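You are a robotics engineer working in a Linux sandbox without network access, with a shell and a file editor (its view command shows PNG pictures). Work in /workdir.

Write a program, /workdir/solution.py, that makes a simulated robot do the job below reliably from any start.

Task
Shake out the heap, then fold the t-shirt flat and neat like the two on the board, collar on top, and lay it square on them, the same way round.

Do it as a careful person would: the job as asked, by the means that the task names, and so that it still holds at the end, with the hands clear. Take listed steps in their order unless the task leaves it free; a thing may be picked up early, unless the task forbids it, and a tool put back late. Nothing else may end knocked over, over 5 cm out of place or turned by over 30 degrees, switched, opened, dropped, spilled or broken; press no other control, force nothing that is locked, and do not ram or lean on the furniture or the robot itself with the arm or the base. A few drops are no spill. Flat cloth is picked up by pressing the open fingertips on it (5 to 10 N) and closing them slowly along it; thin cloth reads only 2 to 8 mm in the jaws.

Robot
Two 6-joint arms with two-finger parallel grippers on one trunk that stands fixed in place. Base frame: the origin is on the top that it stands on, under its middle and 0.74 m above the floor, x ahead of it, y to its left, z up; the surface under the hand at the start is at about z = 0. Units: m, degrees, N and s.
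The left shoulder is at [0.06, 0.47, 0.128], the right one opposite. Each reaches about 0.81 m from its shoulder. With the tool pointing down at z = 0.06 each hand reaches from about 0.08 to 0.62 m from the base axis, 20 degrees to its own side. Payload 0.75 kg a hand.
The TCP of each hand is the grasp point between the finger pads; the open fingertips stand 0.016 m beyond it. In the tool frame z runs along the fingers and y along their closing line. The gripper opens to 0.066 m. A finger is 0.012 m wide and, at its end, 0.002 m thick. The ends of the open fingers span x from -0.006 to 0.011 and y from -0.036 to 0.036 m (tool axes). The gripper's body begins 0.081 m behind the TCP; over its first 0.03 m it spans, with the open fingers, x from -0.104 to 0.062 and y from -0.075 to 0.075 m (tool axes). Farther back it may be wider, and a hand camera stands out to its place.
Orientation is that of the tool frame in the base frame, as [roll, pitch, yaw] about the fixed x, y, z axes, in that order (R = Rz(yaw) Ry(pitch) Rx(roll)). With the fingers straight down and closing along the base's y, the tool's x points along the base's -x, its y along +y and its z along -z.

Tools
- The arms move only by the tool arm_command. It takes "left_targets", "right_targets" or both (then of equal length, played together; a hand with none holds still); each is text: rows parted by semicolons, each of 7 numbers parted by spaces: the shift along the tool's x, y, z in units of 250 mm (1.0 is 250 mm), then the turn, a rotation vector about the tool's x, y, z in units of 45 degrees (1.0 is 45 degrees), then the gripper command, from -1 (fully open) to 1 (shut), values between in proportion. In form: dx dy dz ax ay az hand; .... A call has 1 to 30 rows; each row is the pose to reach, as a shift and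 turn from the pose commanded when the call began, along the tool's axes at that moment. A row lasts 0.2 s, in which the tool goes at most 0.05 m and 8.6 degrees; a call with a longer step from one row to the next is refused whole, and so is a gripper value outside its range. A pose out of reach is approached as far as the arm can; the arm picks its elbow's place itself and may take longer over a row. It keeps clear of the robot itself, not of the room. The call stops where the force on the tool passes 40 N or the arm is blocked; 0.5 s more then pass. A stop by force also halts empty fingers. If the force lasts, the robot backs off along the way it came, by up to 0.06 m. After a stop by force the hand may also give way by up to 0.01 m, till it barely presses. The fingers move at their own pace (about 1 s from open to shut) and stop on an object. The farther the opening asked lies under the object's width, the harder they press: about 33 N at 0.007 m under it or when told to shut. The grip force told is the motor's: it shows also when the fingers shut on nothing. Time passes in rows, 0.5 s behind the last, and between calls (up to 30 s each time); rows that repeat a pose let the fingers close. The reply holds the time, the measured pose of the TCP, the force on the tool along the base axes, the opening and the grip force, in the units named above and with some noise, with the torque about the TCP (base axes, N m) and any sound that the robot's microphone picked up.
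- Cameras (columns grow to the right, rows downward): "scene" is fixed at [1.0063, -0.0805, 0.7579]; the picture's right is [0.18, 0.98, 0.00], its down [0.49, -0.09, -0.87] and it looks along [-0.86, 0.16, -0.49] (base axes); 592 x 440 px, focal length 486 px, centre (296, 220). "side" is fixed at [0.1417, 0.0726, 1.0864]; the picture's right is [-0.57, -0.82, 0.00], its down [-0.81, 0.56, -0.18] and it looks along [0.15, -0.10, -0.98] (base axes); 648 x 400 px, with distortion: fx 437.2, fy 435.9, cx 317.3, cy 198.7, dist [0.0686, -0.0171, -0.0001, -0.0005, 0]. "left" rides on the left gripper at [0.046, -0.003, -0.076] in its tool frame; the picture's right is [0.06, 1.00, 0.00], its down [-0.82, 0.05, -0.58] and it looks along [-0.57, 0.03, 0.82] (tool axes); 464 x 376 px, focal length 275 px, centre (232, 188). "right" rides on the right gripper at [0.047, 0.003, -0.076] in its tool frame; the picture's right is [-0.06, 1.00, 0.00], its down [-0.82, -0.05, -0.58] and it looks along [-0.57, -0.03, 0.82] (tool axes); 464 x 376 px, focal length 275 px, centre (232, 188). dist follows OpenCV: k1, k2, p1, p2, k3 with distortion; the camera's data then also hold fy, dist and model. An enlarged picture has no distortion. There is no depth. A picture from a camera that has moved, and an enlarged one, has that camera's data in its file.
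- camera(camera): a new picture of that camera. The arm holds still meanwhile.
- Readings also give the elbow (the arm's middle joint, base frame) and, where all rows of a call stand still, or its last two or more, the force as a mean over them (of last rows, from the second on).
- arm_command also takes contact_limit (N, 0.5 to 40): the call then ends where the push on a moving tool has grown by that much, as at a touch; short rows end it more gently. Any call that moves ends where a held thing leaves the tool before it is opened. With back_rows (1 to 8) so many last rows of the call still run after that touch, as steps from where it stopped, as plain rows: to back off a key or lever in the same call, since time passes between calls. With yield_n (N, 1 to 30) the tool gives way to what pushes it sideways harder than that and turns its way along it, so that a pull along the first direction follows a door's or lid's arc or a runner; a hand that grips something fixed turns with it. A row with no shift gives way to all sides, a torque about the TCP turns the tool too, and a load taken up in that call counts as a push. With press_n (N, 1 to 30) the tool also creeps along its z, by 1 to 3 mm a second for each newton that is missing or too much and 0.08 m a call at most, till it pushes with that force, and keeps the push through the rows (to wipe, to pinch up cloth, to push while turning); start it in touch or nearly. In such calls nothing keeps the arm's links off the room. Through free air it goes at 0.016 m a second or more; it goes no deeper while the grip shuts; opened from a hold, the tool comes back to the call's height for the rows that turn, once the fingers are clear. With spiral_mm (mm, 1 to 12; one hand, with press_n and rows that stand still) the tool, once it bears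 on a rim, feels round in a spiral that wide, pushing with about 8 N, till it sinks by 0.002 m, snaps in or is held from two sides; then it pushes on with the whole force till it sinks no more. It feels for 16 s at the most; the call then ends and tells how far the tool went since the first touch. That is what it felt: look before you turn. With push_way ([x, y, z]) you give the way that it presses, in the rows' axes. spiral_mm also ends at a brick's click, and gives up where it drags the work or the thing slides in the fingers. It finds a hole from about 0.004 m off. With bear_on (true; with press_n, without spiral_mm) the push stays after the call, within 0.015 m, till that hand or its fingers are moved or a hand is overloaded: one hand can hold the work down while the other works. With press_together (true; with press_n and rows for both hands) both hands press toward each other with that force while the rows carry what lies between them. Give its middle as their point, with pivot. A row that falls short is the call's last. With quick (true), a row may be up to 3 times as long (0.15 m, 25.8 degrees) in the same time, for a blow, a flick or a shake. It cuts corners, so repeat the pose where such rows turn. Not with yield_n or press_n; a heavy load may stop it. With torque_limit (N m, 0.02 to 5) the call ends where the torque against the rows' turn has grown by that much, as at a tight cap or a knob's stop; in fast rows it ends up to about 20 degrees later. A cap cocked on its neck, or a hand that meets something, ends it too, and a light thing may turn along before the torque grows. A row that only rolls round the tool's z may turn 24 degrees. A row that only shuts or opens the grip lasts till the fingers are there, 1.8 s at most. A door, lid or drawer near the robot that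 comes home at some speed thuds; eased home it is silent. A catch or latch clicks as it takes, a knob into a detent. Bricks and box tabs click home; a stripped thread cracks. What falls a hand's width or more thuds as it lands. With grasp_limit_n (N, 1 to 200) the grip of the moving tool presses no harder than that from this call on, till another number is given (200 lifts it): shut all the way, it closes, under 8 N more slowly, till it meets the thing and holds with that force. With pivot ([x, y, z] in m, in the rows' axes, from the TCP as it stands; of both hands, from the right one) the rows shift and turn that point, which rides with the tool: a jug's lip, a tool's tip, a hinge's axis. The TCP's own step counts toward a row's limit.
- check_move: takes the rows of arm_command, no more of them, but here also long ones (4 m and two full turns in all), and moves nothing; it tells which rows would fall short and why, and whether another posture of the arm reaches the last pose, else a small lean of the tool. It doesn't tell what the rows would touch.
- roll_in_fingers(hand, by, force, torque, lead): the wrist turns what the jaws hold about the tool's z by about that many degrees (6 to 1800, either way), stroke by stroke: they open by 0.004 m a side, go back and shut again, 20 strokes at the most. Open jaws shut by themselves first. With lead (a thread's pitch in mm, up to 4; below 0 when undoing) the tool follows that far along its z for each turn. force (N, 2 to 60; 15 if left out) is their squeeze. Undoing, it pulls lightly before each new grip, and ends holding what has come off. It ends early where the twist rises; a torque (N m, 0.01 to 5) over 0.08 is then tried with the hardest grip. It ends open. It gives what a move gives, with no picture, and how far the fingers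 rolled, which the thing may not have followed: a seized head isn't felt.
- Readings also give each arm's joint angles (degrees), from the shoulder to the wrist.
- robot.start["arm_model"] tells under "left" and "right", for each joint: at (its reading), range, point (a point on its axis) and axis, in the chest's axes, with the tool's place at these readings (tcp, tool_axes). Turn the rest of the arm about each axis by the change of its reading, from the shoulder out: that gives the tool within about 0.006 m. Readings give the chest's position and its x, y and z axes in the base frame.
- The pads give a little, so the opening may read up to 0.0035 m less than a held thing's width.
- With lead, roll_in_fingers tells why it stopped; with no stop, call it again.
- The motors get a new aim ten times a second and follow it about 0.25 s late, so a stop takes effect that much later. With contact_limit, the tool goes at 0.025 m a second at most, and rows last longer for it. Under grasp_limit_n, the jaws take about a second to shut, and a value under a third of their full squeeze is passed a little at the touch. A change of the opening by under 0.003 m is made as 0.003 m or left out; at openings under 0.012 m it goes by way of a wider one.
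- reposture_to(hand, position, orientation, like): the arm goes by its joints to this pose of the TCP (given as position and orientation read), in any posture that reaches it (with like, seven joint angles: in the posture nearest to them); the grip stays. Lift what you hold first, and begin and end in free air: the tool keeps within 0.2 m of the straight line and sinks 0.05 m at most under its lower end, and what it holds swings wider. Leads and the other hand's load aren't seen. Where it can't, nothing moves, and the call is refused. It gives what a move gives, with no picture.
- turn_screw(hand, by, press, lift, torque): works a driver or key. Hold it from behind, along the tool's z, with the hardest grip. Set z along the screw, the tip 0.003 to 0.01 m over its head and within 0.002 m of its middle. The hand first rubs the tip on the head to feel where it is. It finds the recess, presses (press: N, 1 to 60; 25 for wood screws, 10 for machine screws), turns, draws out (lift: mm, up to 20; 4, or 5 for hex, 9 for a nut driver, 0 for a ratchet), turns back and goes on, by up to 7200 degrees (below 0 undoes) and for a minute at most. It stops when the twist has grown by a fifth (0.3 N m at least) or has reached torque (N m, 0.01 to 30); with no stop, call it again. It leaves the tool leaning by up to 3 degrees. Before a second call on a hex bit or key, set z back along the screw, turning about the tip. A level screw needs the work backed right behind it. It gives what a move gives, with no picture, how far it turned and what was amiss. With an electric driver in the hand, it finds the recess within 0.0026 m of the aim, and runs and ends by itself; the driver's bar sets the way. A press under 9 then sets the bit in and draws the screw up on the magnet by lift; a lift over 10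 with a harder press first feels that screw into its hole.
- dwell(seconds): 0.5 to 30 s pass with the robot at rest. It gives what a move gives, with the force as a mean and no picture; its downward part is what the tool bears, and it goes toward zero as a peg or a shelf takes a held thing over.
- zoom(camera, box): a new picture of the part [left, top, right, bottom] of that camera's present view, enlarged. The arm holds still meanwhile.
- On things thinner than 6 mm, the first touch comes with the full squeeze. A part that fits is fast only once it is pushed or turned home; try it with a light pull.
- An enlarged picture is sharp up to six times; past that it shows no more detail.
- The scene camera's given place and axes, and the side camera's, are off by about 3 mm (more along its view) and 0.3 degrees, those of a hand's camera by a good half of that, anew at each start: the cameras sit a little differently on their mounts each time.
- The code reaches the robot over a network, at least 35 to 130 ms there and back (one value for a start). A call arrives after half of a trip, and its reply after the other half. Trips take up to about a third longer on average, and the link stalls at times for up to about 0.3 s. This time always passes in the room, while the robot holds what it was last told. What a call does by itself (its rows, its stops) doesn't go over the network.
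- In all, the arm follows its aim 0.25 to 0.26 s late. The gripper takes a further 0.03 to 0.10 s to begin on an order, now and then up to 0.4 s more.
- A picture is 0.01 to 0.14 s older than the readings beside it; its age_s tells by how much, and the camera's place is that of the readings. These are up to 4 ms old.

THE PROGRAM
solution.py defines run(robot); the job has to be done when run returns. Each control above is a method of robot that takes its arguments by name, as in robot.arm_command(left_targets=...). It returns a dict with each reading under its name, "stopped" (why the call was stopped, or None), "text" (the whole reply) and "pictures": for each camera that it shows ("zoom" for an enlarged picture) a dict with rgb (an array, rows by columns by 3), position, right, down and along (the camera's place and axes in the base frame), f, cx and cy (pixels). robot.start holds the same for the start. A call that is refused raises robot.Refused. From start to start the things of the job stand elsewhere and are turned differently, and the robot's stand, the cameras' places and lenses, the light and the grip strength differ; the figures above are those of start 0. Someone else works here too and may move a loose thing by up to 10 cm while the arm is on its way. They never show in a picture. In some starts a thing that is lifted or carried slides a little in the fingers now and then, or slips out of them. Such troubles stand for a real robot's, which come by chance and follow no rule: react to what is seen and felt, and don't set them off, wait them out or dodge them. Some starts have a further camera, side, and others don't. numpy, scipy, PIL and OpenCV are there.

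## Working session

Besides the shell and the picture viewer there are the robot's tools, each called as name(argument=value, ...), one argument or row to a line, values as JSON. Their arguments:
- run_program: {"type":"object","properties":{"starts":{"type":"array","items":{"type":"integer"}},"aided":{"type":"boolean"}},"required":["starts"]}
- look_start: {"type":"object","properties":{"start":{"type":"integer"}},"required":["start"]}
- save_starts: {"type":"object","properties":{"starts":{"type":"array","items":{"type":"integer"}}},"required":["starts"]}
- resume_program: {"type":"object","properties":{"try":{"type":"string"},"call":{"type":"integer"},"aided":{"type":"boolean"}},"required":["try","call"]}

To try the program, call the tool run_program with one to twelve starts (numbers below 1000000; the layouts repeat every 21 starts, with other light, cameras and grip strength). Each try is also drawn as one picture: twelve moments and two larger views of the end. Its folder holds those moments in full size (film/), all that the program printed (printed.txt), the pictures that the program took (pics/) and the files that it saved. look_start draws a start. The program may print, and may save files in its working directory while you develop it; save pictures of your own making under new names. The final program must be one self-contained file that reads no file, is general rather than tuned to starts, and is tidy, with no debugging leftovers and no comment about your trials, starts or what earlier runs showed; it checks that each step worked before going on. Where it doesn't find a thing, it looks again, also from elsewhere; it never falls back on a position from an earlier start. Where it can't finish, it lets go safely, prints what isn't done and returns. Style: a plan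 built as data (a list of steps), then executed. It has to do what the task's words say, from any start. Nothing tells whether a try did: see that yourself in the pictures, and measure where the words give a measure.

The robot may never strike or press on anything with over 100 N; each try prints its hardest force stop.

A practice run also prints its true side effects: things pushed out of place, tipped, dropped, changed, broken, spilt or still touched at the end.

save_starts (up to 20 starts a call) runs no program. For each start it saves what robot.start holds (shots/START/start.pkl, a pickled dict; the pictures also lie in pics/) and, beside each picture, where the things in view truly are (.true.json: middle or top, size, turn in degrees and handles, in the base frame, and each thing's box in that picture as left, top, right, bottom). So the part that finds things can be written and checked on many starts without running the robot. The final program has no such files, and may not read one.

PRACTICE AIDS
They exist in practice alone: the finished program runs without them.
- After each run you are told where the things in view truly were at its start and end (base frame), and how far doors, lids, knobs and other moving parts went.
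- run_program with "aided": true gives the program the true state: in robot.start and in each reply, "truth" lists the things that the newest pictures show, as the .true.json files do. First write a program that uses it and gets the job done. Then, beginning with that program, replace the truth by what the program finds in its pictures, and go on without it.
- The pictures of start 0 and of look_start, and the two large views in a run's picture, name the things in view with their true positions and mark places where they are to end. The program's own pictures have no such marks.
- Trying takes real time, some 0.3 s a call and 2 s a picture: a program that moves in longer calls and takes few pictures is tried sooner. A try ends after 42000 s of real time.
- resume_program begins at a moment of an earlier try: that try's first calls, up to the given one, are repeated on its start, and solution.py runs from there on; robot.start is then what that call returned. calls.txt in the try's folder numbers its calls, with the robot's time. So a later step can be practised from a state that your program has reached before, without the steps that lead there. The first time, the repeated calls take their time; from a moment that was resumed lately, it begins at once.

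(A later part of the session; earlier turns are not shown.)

```bash
cd /workdir; ls -la . src sim dev tmp runs | head -120
```

```text
.:
total 56
drwxr-xr-x 10 agent agent  4096 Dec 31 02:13 .
drwxr-xr-x 22 root  root   4096 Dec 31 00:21 ..
drwxr-xr-x  2 agent agent  4096 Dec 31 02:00 dev
drwxr-xr-x  2 agent agent  4096 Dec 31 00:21 pics
drwxr-xr-x 31 agent agent  4096 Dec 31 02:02 runs
drwxr-xr-x 62 agent agent  4096 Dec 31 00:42 shots
drwxr-xr-x  4 agent agent  4096 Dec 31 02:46 sim
-rw-r--r--  1 agent agent 11846 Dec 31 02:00 solution.py
drwxr-xr-x  2 agent agent  4096 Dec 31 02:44 src
drwxr-xr-x  3 agent agent  4096 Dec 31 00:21 start0
drwxr-xr-x  2 agent agent  4096 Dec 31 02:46 tmp

dev:
total 44
drwxr-xr-x  2 agent agent 4096 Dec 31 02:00 .
drwxr-xr-x 10 agent agent 4096 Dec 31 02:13 ..
-rw-r--r--  1 agent agent 1915 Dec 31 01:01 dry.py
-rw-r--r--  1 agent agent  688 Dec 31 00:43 e1.py
-rw-r--r--  1 agent agent 1235 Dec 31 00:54 e2.py
-rw-r--r--  1 agent agent 5306 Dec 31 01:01 e3.py
-rw-r--r--  1 agent agent 3099 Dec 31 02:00 e4.py
-rw-r--r--  1 agent agent 8698 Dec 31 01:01 lib0.py

runs:
total 124
drwxr-xr-x 31 agent agent 4096 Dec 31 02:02 .
drwxr-xr-x 10 agent agent 4096 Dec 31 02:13 ..
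drwxr-xr-x  4 agent agent 4096 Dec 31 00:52 004_start9
drwxr-xr-x  4 agent agent 4096 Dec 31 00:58 005_start0
drwxr-xr-x  4 agent agent 4096 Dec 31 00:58 005_start1
drwxr-xr-x  4 agent agent 4096 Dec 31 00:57 005_start10
drwxr-xr-x  4 agent agent 4096 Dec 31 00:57 005_start12
drwxr-xr-x  4 agent agent 4096 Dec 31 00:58 005_start18
drwxr-xr-x  4 agent agent 4096 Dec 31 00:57 005_start2
drwxr-xr-x  4 agent agent 4096 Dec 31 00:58 005_start20
drwxr-xr-x  4 agent agent 4096 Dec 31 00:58 005_start24
drwxr-xr-x  4 agent agent 4096 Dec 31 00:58 005_start3
drwxr-xr-x  4 agent agent 4096 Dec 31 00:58 005_start4
drwxr-xr-x  4 agent agent 4096 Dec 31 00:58 005_start6
drwxr-xr-x  4 agent agent 4096 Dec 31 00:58 005_start9
drwxr-xr-x  4 agent agent 4096 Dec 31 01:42 006_start0
drwxr-xr-x  4 agent agent 4096 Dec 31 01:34 006_start1
drwxr-xr-x  4 agent agent 4096 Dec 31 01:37 006_start12
drwxr-xr-x  4 agent agent 4096 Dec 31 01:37 006_start14
drwxr-xr-x  4 agent agent 4096 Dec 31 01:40 006_start16
drwxr-xr-x  4 agent agent 4096 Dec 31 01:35 006_start17
drwxr-xr-x  4 agent agent 4096 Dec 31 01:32 006_start18
drwxr-xr-x  4 agent agent 4096 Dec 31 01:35 006_start20
drwxr-xr-x  4 agent agent 4096 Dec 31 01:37 006_start22
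drwxr-xr-x  4 agent agent 4096 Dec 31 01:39 006_start4
drwxr-xr-x  4 agent agent 4096 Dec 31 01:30 006_start8
drwxr-xr-x  4 agent agent 4096 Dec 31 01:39 006_start9
drwxr-xr-x  4 agent agent 4096 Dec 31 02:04 007_start0
drwxr-xr-x  4 agent agent 4096 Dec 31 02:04 007_start1
drwxr-xr-x  4 agent agent 4096 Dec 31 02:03 007_start2
drwxr-xr-x  4 agent agent 4096 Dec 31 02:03 007_start3

sim:
total 96
drwxr-xr-x  4 agent agent  4096 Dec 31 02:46 .
drwxr-xr-x 10 agent agent  4096 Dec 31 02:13 ..
-rw-r--r--  1 agent agent 15359 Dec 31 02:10 cloth.py
-rw-r--r--  1 agent agent 23632 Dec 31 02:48 fake.py
-rw-r--r--  1 agent agent  4499 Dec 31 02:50 h.py
drwxr-xr-x  2 agent agent  4096 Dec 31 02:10 heaps
drwxr-xr-x  2 agent agent  4096 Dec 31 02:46 heaps1
-rw-r--r--  1 agent agent 11013 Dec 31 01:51 jit.py
-rw-r--r--  1 agent agent  1135 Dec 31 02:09 mkheap.py
-rw-r--r--  1 agent agent  1146 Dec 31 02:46 mkheap1.py
-rw-r--r--  1 agent agent  1918 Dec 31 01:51 t1.py
-rw-r--r--  1 agent agent   378 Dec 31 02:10 t2.py
-rw-r--r--  1 agent agent  2303 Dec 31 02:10 t3.py

src:
total 72
drwxr-xr-x  2 agent agent  4096 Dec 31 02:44 .
drwxr-xr-x 10 agent agent  4096 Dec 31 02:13 ..
-rw-r--r--  1 agent agent  4999 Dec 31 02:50 a_base.py
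-rw-r--r--  1 agent agent 10192 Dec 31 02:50 b_arms.py
-rw-r--r--  1 agent agent  7054 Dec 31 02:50 c_eyes.py
-rw-r--r--  1 agent agent  7288 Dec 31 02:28 d_shape.py
-rw-r--r--  1 agent agent 10782 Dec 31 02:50 e_hands.py
-rw-r--r--  1 agent agent 14225 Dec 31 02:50 f_job.py

tmp:
total 19036
drwxr-xr-x  2 agent agent    4096 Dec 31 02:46 .
drwxr-xr-x 10 agent agent    4096 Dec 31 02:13 ..
-rw-r--r--  1 agent agent  388520 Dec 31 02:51 f.png
-rw-r--r--  1 agent agent     231 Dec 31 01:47 lg.sh
-rw-r--r--  1 agent agent   15751 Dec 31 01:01 log.txt
-rw-r--r--  1 agent agent  560377 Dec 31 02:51 o.png
-rw-r--r--  1 agent agent 2446720 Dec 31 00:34 scene_0.png
-rw-r--r--  1 agent agent 2557711 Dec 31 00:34 scene_12.png
-rw-r--r--  1 agent agent 2464593 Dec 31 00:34 scene_18.png
-rw-r--r--  1 agent agent 2528736 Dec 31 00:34 scene_6.png
-rw-r--r--  1 agent agent     799 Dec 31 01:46 show.py
-rw-r--r--  1 agent agent 2001232 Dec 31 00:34 side_0.png
-rw-r--r--  1 agent agent 2087222 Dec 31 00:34 side_12.png
-rw-r--r--  1 agent agent 2235241 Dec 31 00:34 side_18.png
-rw-r--r--  1 agent agent 2084419 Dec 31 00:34 side_6.png
-rw-r--r--  1 agent agent   36787 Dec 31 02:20 truth.pkl
-rw-r--r--  1 agent agent    1149 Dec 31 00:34 util.py
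-rw-r--r--  1 agent agent     335 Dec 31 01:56 v1.py
-rw-r--r--  1 agent agent    1476 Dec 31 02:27 v10.py
-rw-r--r--  1 agent agent    1000 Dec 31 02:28 v11.py
-rw-r--r--  1 agent agent    1889 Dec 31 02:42 v12.py
-rw-r--r--  1 agent agent     707 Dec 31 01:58 v2.py
-rw-r--r--  1 agent agent    1002 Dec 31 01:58 v3.py
-rw-r--r--  1 agent agent    1124 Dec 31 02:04 v4.py
-rw-r--r--  1 agent agent     791 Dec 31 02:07 v5.py
-rw-r--r--  1 agent agent    1228 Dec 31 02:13 v6.py
-rw-r--r--  1 agent agent    1035 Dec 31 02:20 v7.py
-rw-r--r--  1 agent agent     793 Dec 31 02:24 v8.py
-rw-r--r--  1 agent agent     685 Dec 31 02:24 v9.py
```

```bash
cd /workdir; cat src/a_base.py src/b_arms.py
```

```text
"""Shake out a heaped T-shirt, fold it and lay it on the pile of folded ones.

Lengths are in metres and angles in degrees, in the robot's base frame. A place on the shirt
is given as (s, t) from its middle: t runs toward the collar, s to the right of that, seen from above.
"""
import contextlib
import itertools

import cv2
import numpy as np
from scipy import ndimage, optimize
from scipy.spatial.transform import Rotation

# The robot.
HANDS = ('left', 'right')
SHOULDER = {'left': np.array([0.06, 0.47, 0.128]), 'right': np.array([0.06, -0.47, 0.128])}
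UPPER_ARM, FOREARM, HAND, FINGERTIP = 0.3058, 0.3, 0.2, 0.016
JAWS, EMPTY_JAWS, ROW_TIME = 0.066, 0.0004, 0.2
CLUTTER = 0.095  # nothing on the table stands higher
MAST = [((0, 0, 0), (0, 0, 0.05), 0.05), ((0, 0, 0.08), (-0.16, 0, 0.58), 0.032), ((-0.135, -0.04, 0.67), (-0.135, 0, 0.67), 0.075)]
HAND_BALLS = np.array([(0, -0.018, -0.01, 0.012), (0, 0.018, -0.01, 0.012), (0, -0.035, -0.056, 0.02), (0, 0.035, -0.056, 0.02),
                       (0, -0.05, -0.115, 0.028), (0, 0.05, -0.115, 0.028), (-0.077, 0, -0.115, 0.03), (0.04, 0, -0.11, 0.024),
                       (0, 0, -0.165, 0.04), (0, 0, -0.216, 0.035)])

# The shirt: half of its body, one sleeve, and the folded ones on the pile.
SIDE, HEM, COLLAR = 0.168, -0.22, 0.22
BODY = np.array([(0, HEM), (SIDE, HEM), (SIDE, 0.185), (0.054, COLLAR), (0, 0.2)])
SLEEVE = np.array([(SIDE, 0.06), (0.212, 0.035), (0.265, 0.135), (SIDE, 0.185)])
ARMHOLE = np.array([0.15, 0.125])
FOLDED, PILE_TOP = np.array([0.215, 0.244]), 0.05
INSET, PINCH = 0.02, 0.036  # a corner is pinched this far inside, from this opening

# The map of the table: rows run along x, columns along y.
CELL, ORIGIN, CELLS = 0.0025, np.array([-0.58, -0.52]), 480
GRID = ORIGIN + CELL * np.stack(np.mgrid[:CELLS, :CELLS], -1)


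class Trouble(Exception):
    """A step did not work as planned."""


def unit(v):
    return np.asarray(v, float) / (np.linalg.norm(v, axis=-1, keepdims=True) + 1e-12)


def heading(angle):
    return np.stack([np.cos(np.radians(angle)), np.sin(np.radians(angle))], -1)


def bearing(v):
    v = np.asarray(v)
    return np.degrees(np.arctan2(v[..., 1], v[..., 0]))


def wrap(angle, period=360):
    return (angle + period / 2) % period - period / 2


def distance(a, b):
    return np.linalg.norm(np.asarray(a) - b, axis=-1)


def raised(xy, z):
    xy = np.asarray(xy, float)
    return np.concatenate([xy, np.zeros_like(xy[..., :1]) + np.asarray(z)[..., None]], -1)


def from_segment(points, a, b):
    a, along = np.asarray(a, float), np.subtract(b, a)
    share = np.clip((points - a) @ along / (along @ along + 1e-12), 0, 1)
    return distance(points, a + share[..., None] * along)


def lookup(field, xy):
    cell = np.clip(np.rint((np.asarray(xy)[..., :2] - ORIGIN) / CELL).astype(int), 0, CELLS - 1)
    return field[cell[..., 0], cell[..., 1]]


def painted(polygon):
    cells = np.rint((np.asarray(polygon)[:, ::-1] - ORIGIN[::-1]) / CELL * 16).astype(np.int32)
    return cv2.fillPoly(np.zeros((CELLS, CELLS), np.uint8), [cells], 1, shift=4) > 0


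def depth_in(mask):
    """Distance from the mask's border: positive inside, negative outside."""
    inside, outside = (cv2.distanceTransform(m.astype(np.uint8), cv2.DIST_L2, 5) for m in (mask, ~mask))
    return np.clip(np.where(mask, inside - 0.5, 0.5 - outside) * CELL, -9, 9)


def grown(mask, by):
    return depth_in(mask) > -by


def largest(mask, weight=None):
    labels, count = ndimage.label(mask)
    if not count:
        return mask
    return labels == 1 + np.argmax(ndimage.sum(mask if weight is None else weight, labels, range(1, count + 1)))


def hull(mask):
    return painted(cv2.convexHull(GRID[mask].astype(np.float32))[:, 0]) if mask.any() else mask


def area(mask):
    return mask.sum() * CELL ** 2


class Frame:
    """Places (s, t) on the table: t runs from the origin in the direction of the angle, s to the right of it."""

    def __init__(self, origin, angle):
        self.origin, self.angle = np.array(origin, float), angle
        self.axes = heading(np.array([angle - 90, angle]))

    def place(self, local):
        return self.origin + np.asarray(local) @ self.axes

    def local(self, place):
        return (np.asarray(place) - self.origin) @ self.axes.T


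def lattice(half_s, half_t, step):
    s, t = (np.linspace(-half, half, 2 * int(round(half / step)) + 1) for half in (half_s, half_t))
    return np.stack(np.meshgrid(s, t), -1).reshape(-1, 2)


def best_frame(rate, middle, angles, reach, step):
    """The best of the frames near a place, and its rating. rate is given a map from local places to rows of places."""
    origins, best = middle + lattice(reach, reach, step), (-np.inf, None)
    for angle in angles:
        ratings = rate(lambda local: origins[:, None] + Frame((0, 0), angle).place(np.reshape(local, (-1, 2))))
        if ratings.max() > best[0]:
            best = ratings.max(), Frame(origins[ratings.argmax()], angle)
    return best[1], best[0]


# Poses. A pose is the place of the fingertips, three angles and the opening of the jaws. The tilt leans
# the fingers away from their shoulder, the lean sideways, and the roll turns the hand about them.
X, Y, Z, TILT, LEAN, ROLL, OPENING = range(7)


def pose(place, tilt=0, lean=0, roll=0, opening=0):
    return np.array([*place, tilt, lean, roll, opening], float)


def changed(old, xy=None, z=None, tilt=None, lean=None, roll=None, opening=None):
    new = old.copy()
    for part, value in zip((np.s_[:2], Z, TILT, LEAN, ROLL, OPENING), (xy, z, tilt, lean, roll, opening)):
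        if value is not None:
            new[..., part] = value
    return new


def azimuth(hand, place):
    return bearing(np.asarray(place)[..., :2] - SHOULDER[hand][:2])


def tool_axes(hand, poses):
    angles = np.column_stack([azimuth(hand, poses), 180 - poses[:, TILT], poses[:, LEAN]])
    roll = Rotation.from_euler('z', poses[:, ROLL, None], degrees=True)
    return (Rotation.from_euler('ZYX', angles, degrees=True) * roll).as_matrix()


def poses_from(hand, tip, axes, opening):
    """The poses with the fingertips at one place and the given stack of tool axes."""
    own = Rotation.from_euler('z', -azimuth(hand, tip), degrees=True) * Rotation.from_matrix(axes)
    return np.array([pose(tip, wrap(180 - a), b, c, opening) for a, b, c in own.as_euler('YXZ', degrees=True)])


def skeleton(hand, poses):
    """Tool axes, wrist and elbow for each pose, and whether the joints allow it."""
    axes = tool_axes(hand, poses)
    wrist = poses[:, :3] - (HAND + FINGERTIP) * axes[:, :, 2]
    arm = wrist - SHOULDER[hand]
    span = np.linalg.norm(arm, axis=1)
    out = np.linalg.norm(arm[:, :2], axis=1)
    upper = np.arctan2(out, arm[:, 2]) - np.arccos(np.clip((UPPER_ARM ** 2 + span ** 2 - FOREARM ** 2) / (2 * UPPER_ARM * span), -1, 1))
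    elbow = SHOULDER[hand] + UPPER_ARM * raised(unit(arm[:, :2]) * np.sin(upper)[:, None], np.cos(upper))
    bend = np.degrees(np.arccos(np.clip((unit(wrist - elbow) * axes[:, :, 2]).sum(1), -1, 1)))
    ahead = (arm[:, :2] * heading(azimuth(hand, poses))).sum(1)
    allowed = (span < 0.59) & (span > 0.13) & (ahead > 0.08) & (abs(np.degrees(upper) + 5) < 82) & (bend < 121)
    return axes, wrist, elbow, allowed & ((bend > 18) | (abs(poses[:, LEAN]) < 3))


def balls(hand, poses):
    """The hand and its arm as balls: their centres for each pose, and their radii."""
    axes, wrist, elbow, _ = skeleton(hand, poses)
    centres = poses[:, None, :3] + np.einsum('nij,kj->nki', axes, HAND_BALLS[:, :3])
    links = [a + (b - a) * share for a, b in ((wrist, elbow), (elbow, SHOULDER[hand])) for share in np.arange(1, 7) / 6]
    return np.concatenate([centres, np.stack(links, 1)], 1), np.r_[HAND_BALLS[:, 3], [0.033] * len(links)]


def clearance(hand, poses, room):
    """The gap that each pose leaves to the robot and to the room: maps of the distance from things, with their heights."""
    centres, radii = balls(hand, poses)
    gaps = [from_segment(centres, a, b) - radii - radius for a, b, radius in MAST]
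    centres, radii = centres[:, :len(HAND_BALLS)], HAND_BALLS[:, 3]
    for shoulder in SHOULDER.values():
        gaps.append(from_segment(centres, shoulder * [1, 1, -1], shoulder) - radii - 0.075)
        gaps.append(np.maximum(distance(centres[..., :2], shoulder[:2]) - 0.115, centres[..., 2] - 0.035) - radii)
    gaps += [np.maximum(lookup(field, centres), centres[..., 2] - height) - radii for field, height in room]
    gaps.append((centres[..., 2] - radii)[:, 2:])
    return np.where(skeleton(hand, poses)[3], np.concatenate(gaps, 1).min(1), -1)


def gap_between(left, right):
    """The gap between the two arms, for each pair of poses."""
    (a, radii), (b, _) = balls('left', left), balls('right', right)
    return (distance(a[:, :, None], b[:, None]) - radii[:, None] - radii).min((1, 2))


def leg(poses, speed=0.25, swing=False, rows=1):
    """A stretch of a move: a pose for each moving hand, reached on a line or swinging round its shoulder."""
    return dict(poses=poses, speed=speed, swing=swing, rows=rows)


SHIFTS = np.array([pose((0, 0, 0), tilt, lean) for tilt in range(-56, 81, 8) for lean in range(-36, 37, 12)])


def shifted(hand, poses, room):
    """Each pose tilted and leant in various ways, and what each way costs in turn and in lack of room."""
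    trials = (poses[:, None] + SHIFTS).reshape(-1, 7)
    trials[abs(trials[:, LEAN]) < 6, LEAN] = 0
    gaps = clearance(hand, trials, room).reshape(len(poses), -1)
    return trials.reshape(len(poses), -1, 7), 2000 * np.clip(0.015 - gaps, 0, 0.06) + distance(SHIFTS, 0) / 50


def between(hand, start, end, swing, room):
    """Poses from start to end, tilted and leant as little and as smoothly as it takes to keep in reach and clear."""
    if clearance(hand, end[None], room) < -0.01:
        trials, costs = shifted(hand, end[None], room)
        end = trials[0, costs.argmin()]
    shares = np.linspace(0, 1, 21)
    poses = changed(start + (end - start) * shares[:, None], opening=end[OPENING])
    if swing:
        centre = SHOULDER[hand][:2]
        angles = np.interp(shares, (0, 1), (azimuth(hand, start), azimuth(hand, end)))
        radii = np.interp(shares, (0, 1), (distance(start[:2], centre), distance(end[:2], centre)))
        poses[:, :2] = centre + heading(angles) * radii[:, None]
    gaps = clearance(hand, poses, room)
    if gaps.min() >= min(gaps[0], gaps[-1], 0.012) - 0.002 > -0.02:
        return poses
    trials, costs = shifted(hand, poses[1:-1], room)
    changes, onward = (distance(SHIFTS[:, None], SHIFTS) / 12) ** 2, (distance(SHIFTS, 0) / 12) ** 2
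    totals = [onward + costs[0]]
    for cost in costs[1:]:
        totals.append((totals[-1] + changes).min(1) + cost)
    for i in reversed(range(len(costs))):
        best = np.argmin(totals[i] + onward)
        poses[i + 1], onward = trials[i, best], changes[best]
    return poses


def path(start, legs, room):
    """The poses of each hand, row by row, from the start poses on."""
    rows = {hand: start[hand][None] for hand in HANDS}
    for stretch in legs:
        fine = {hand: between(hand, rows[hand][-1], end, stretch['swing'], room) for hand, end in stretch['poses'].items()}
        step, turn = min(stretch['speed'] * ROW_TIME, 0.14), np.clip(stretch['speed'] * 50, 7.5, 22)
        effort = 1e-6
        for hand, poses in fine.items():
            turns = Rotation.from_matrix(tool_axes(hand, poses))
            effort = np.maximum(effort, distance(poses[1:, :3], poses[:-1, :3]) / step)
            effort = np.maximum(effort, np.degrees((turns[1:] * turns[:-1].inv()).magnitude()) / turn)
        effort = np.r_[0, effort.cumsum()]
        count = max(stretch['rows'], int(np.ceil(effort[-1] - 0.02)))
        marks = np.arange(1, count + 1) / count * effort[-1]
        for hand in HANDS:
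            new = np.column_stack([np.interp(marks, effort, part) for part in fine[hand].T]) if hand in fine else [rows[hand][-1]] * count
            rows[hand] = np.vstack([rows[hand], new])
    return rows


class Arms:
    """Moves the hands along legs and keeps track of what they were told and where they are."""

    def __init__(self, robot):
        self.robot, self.reading, self.room = robot, robot.start, []
        self.aim = {hand: self.measured(hand) for hand in HANDS}
        for hand in HANDS:
            self.aim[hand][OPENING] = JAWS if self.aim[hand][OPENING] > 0.02 else 0

    def measured(self, hand):
        axes = Rotation.from_euler('xyz', self.reading[hand + '_orientation'], degrees=True).as_matrix()
        tip = self.reading[hand + '_position'] + FINGERTIP * axes[:, 2]
        return poses_from(hand, tip, axes[None], self.reading[hand + '_opening'])[0]

    def holds(self, hand):
        return self.aim[hand][OPENING] == 0 and self.reading[hand + '_opening'] > EMPTY_JAWS

    def move(self, *legs, **options):
        """Play the legs. Tells whether they ended at the touch that the options ask for."""
        rows = path(self.aim, legs, self.room)
        hands = [hand for hand in HANDS if any(hand in stretch['poses'] for stretch in legs)]
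        turns = {hand: Rotation.from_matrix(tool_axes(hand, rows[hand])) for hand in hands}
        first, total = 0, len(rows['left']) - 1
        while first < total:
            last = min(first + 30, total)
            while any((turns[hand][first:last + 1] * turns[hand][first].inv()).magnitude().max() > 2.9 for hand in hands):
                last -= 1
            if self.send({hand: rows[hand][first:last + 1] for hand in hands}, options):
                return True
            first = last
        return False

    def send(self, rows, options):
        targets, quick = {}, False
        for hand, poses in rows.items():
            axes = tool_axes(hand, poses)
            shifts = (poses[:, :3] - FINGERTIP * axes[:, :, 2] - poses[0, :3] + FINGERTIP * axes[0, :, 2]) @ axes[0]
            turns = Rotation.from_matrix(axes[0].T @ axes)
            quick |= distance(shifts[1:], shifts[:-1]).max() > 0.0495 or (turns[1:] * turns[:-1].inv()).magnitude().max() > 0.148
            table = np.column_stack([shifts / 0.25, turns.as_rotvec() * 4 / np.pi, 1 - 2 * poses[:, OPENING] / JAWS])[1:]
            targets[hand + '_targets'] = '; '.join(' '.join(f'{value:.5f}' for value in row) for row in table)
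        try:
            self.reading = self.robot.arm_command(**targets, **options, **({'quick': True} if quick else {}))
        except self.robot.Refused as refusal:
            raise Trouble(f'a move was refused: {refusal}')
        stopped = self.reading['stopped']
        short = any(distance(self.measured(hand)[:3], poses[-1, :3]) > 0.045 for hand, poses in rows.items())
        for hand, poses in rows.items():
            self.aim[hand] = poses[-1].copy()
            if stopped or short or 'press_n' in options:
                self.aim[hand][:OPENING] = self.measured(hand)[:OPENING]
        if stopped and 'contact_limit' in options:
            return True
        if stopped or (short and 'press_n' not in options):
            raise Trouble(f'a move was stopped: {stopped}' if stopped else 'a move fell short')
        return False
```

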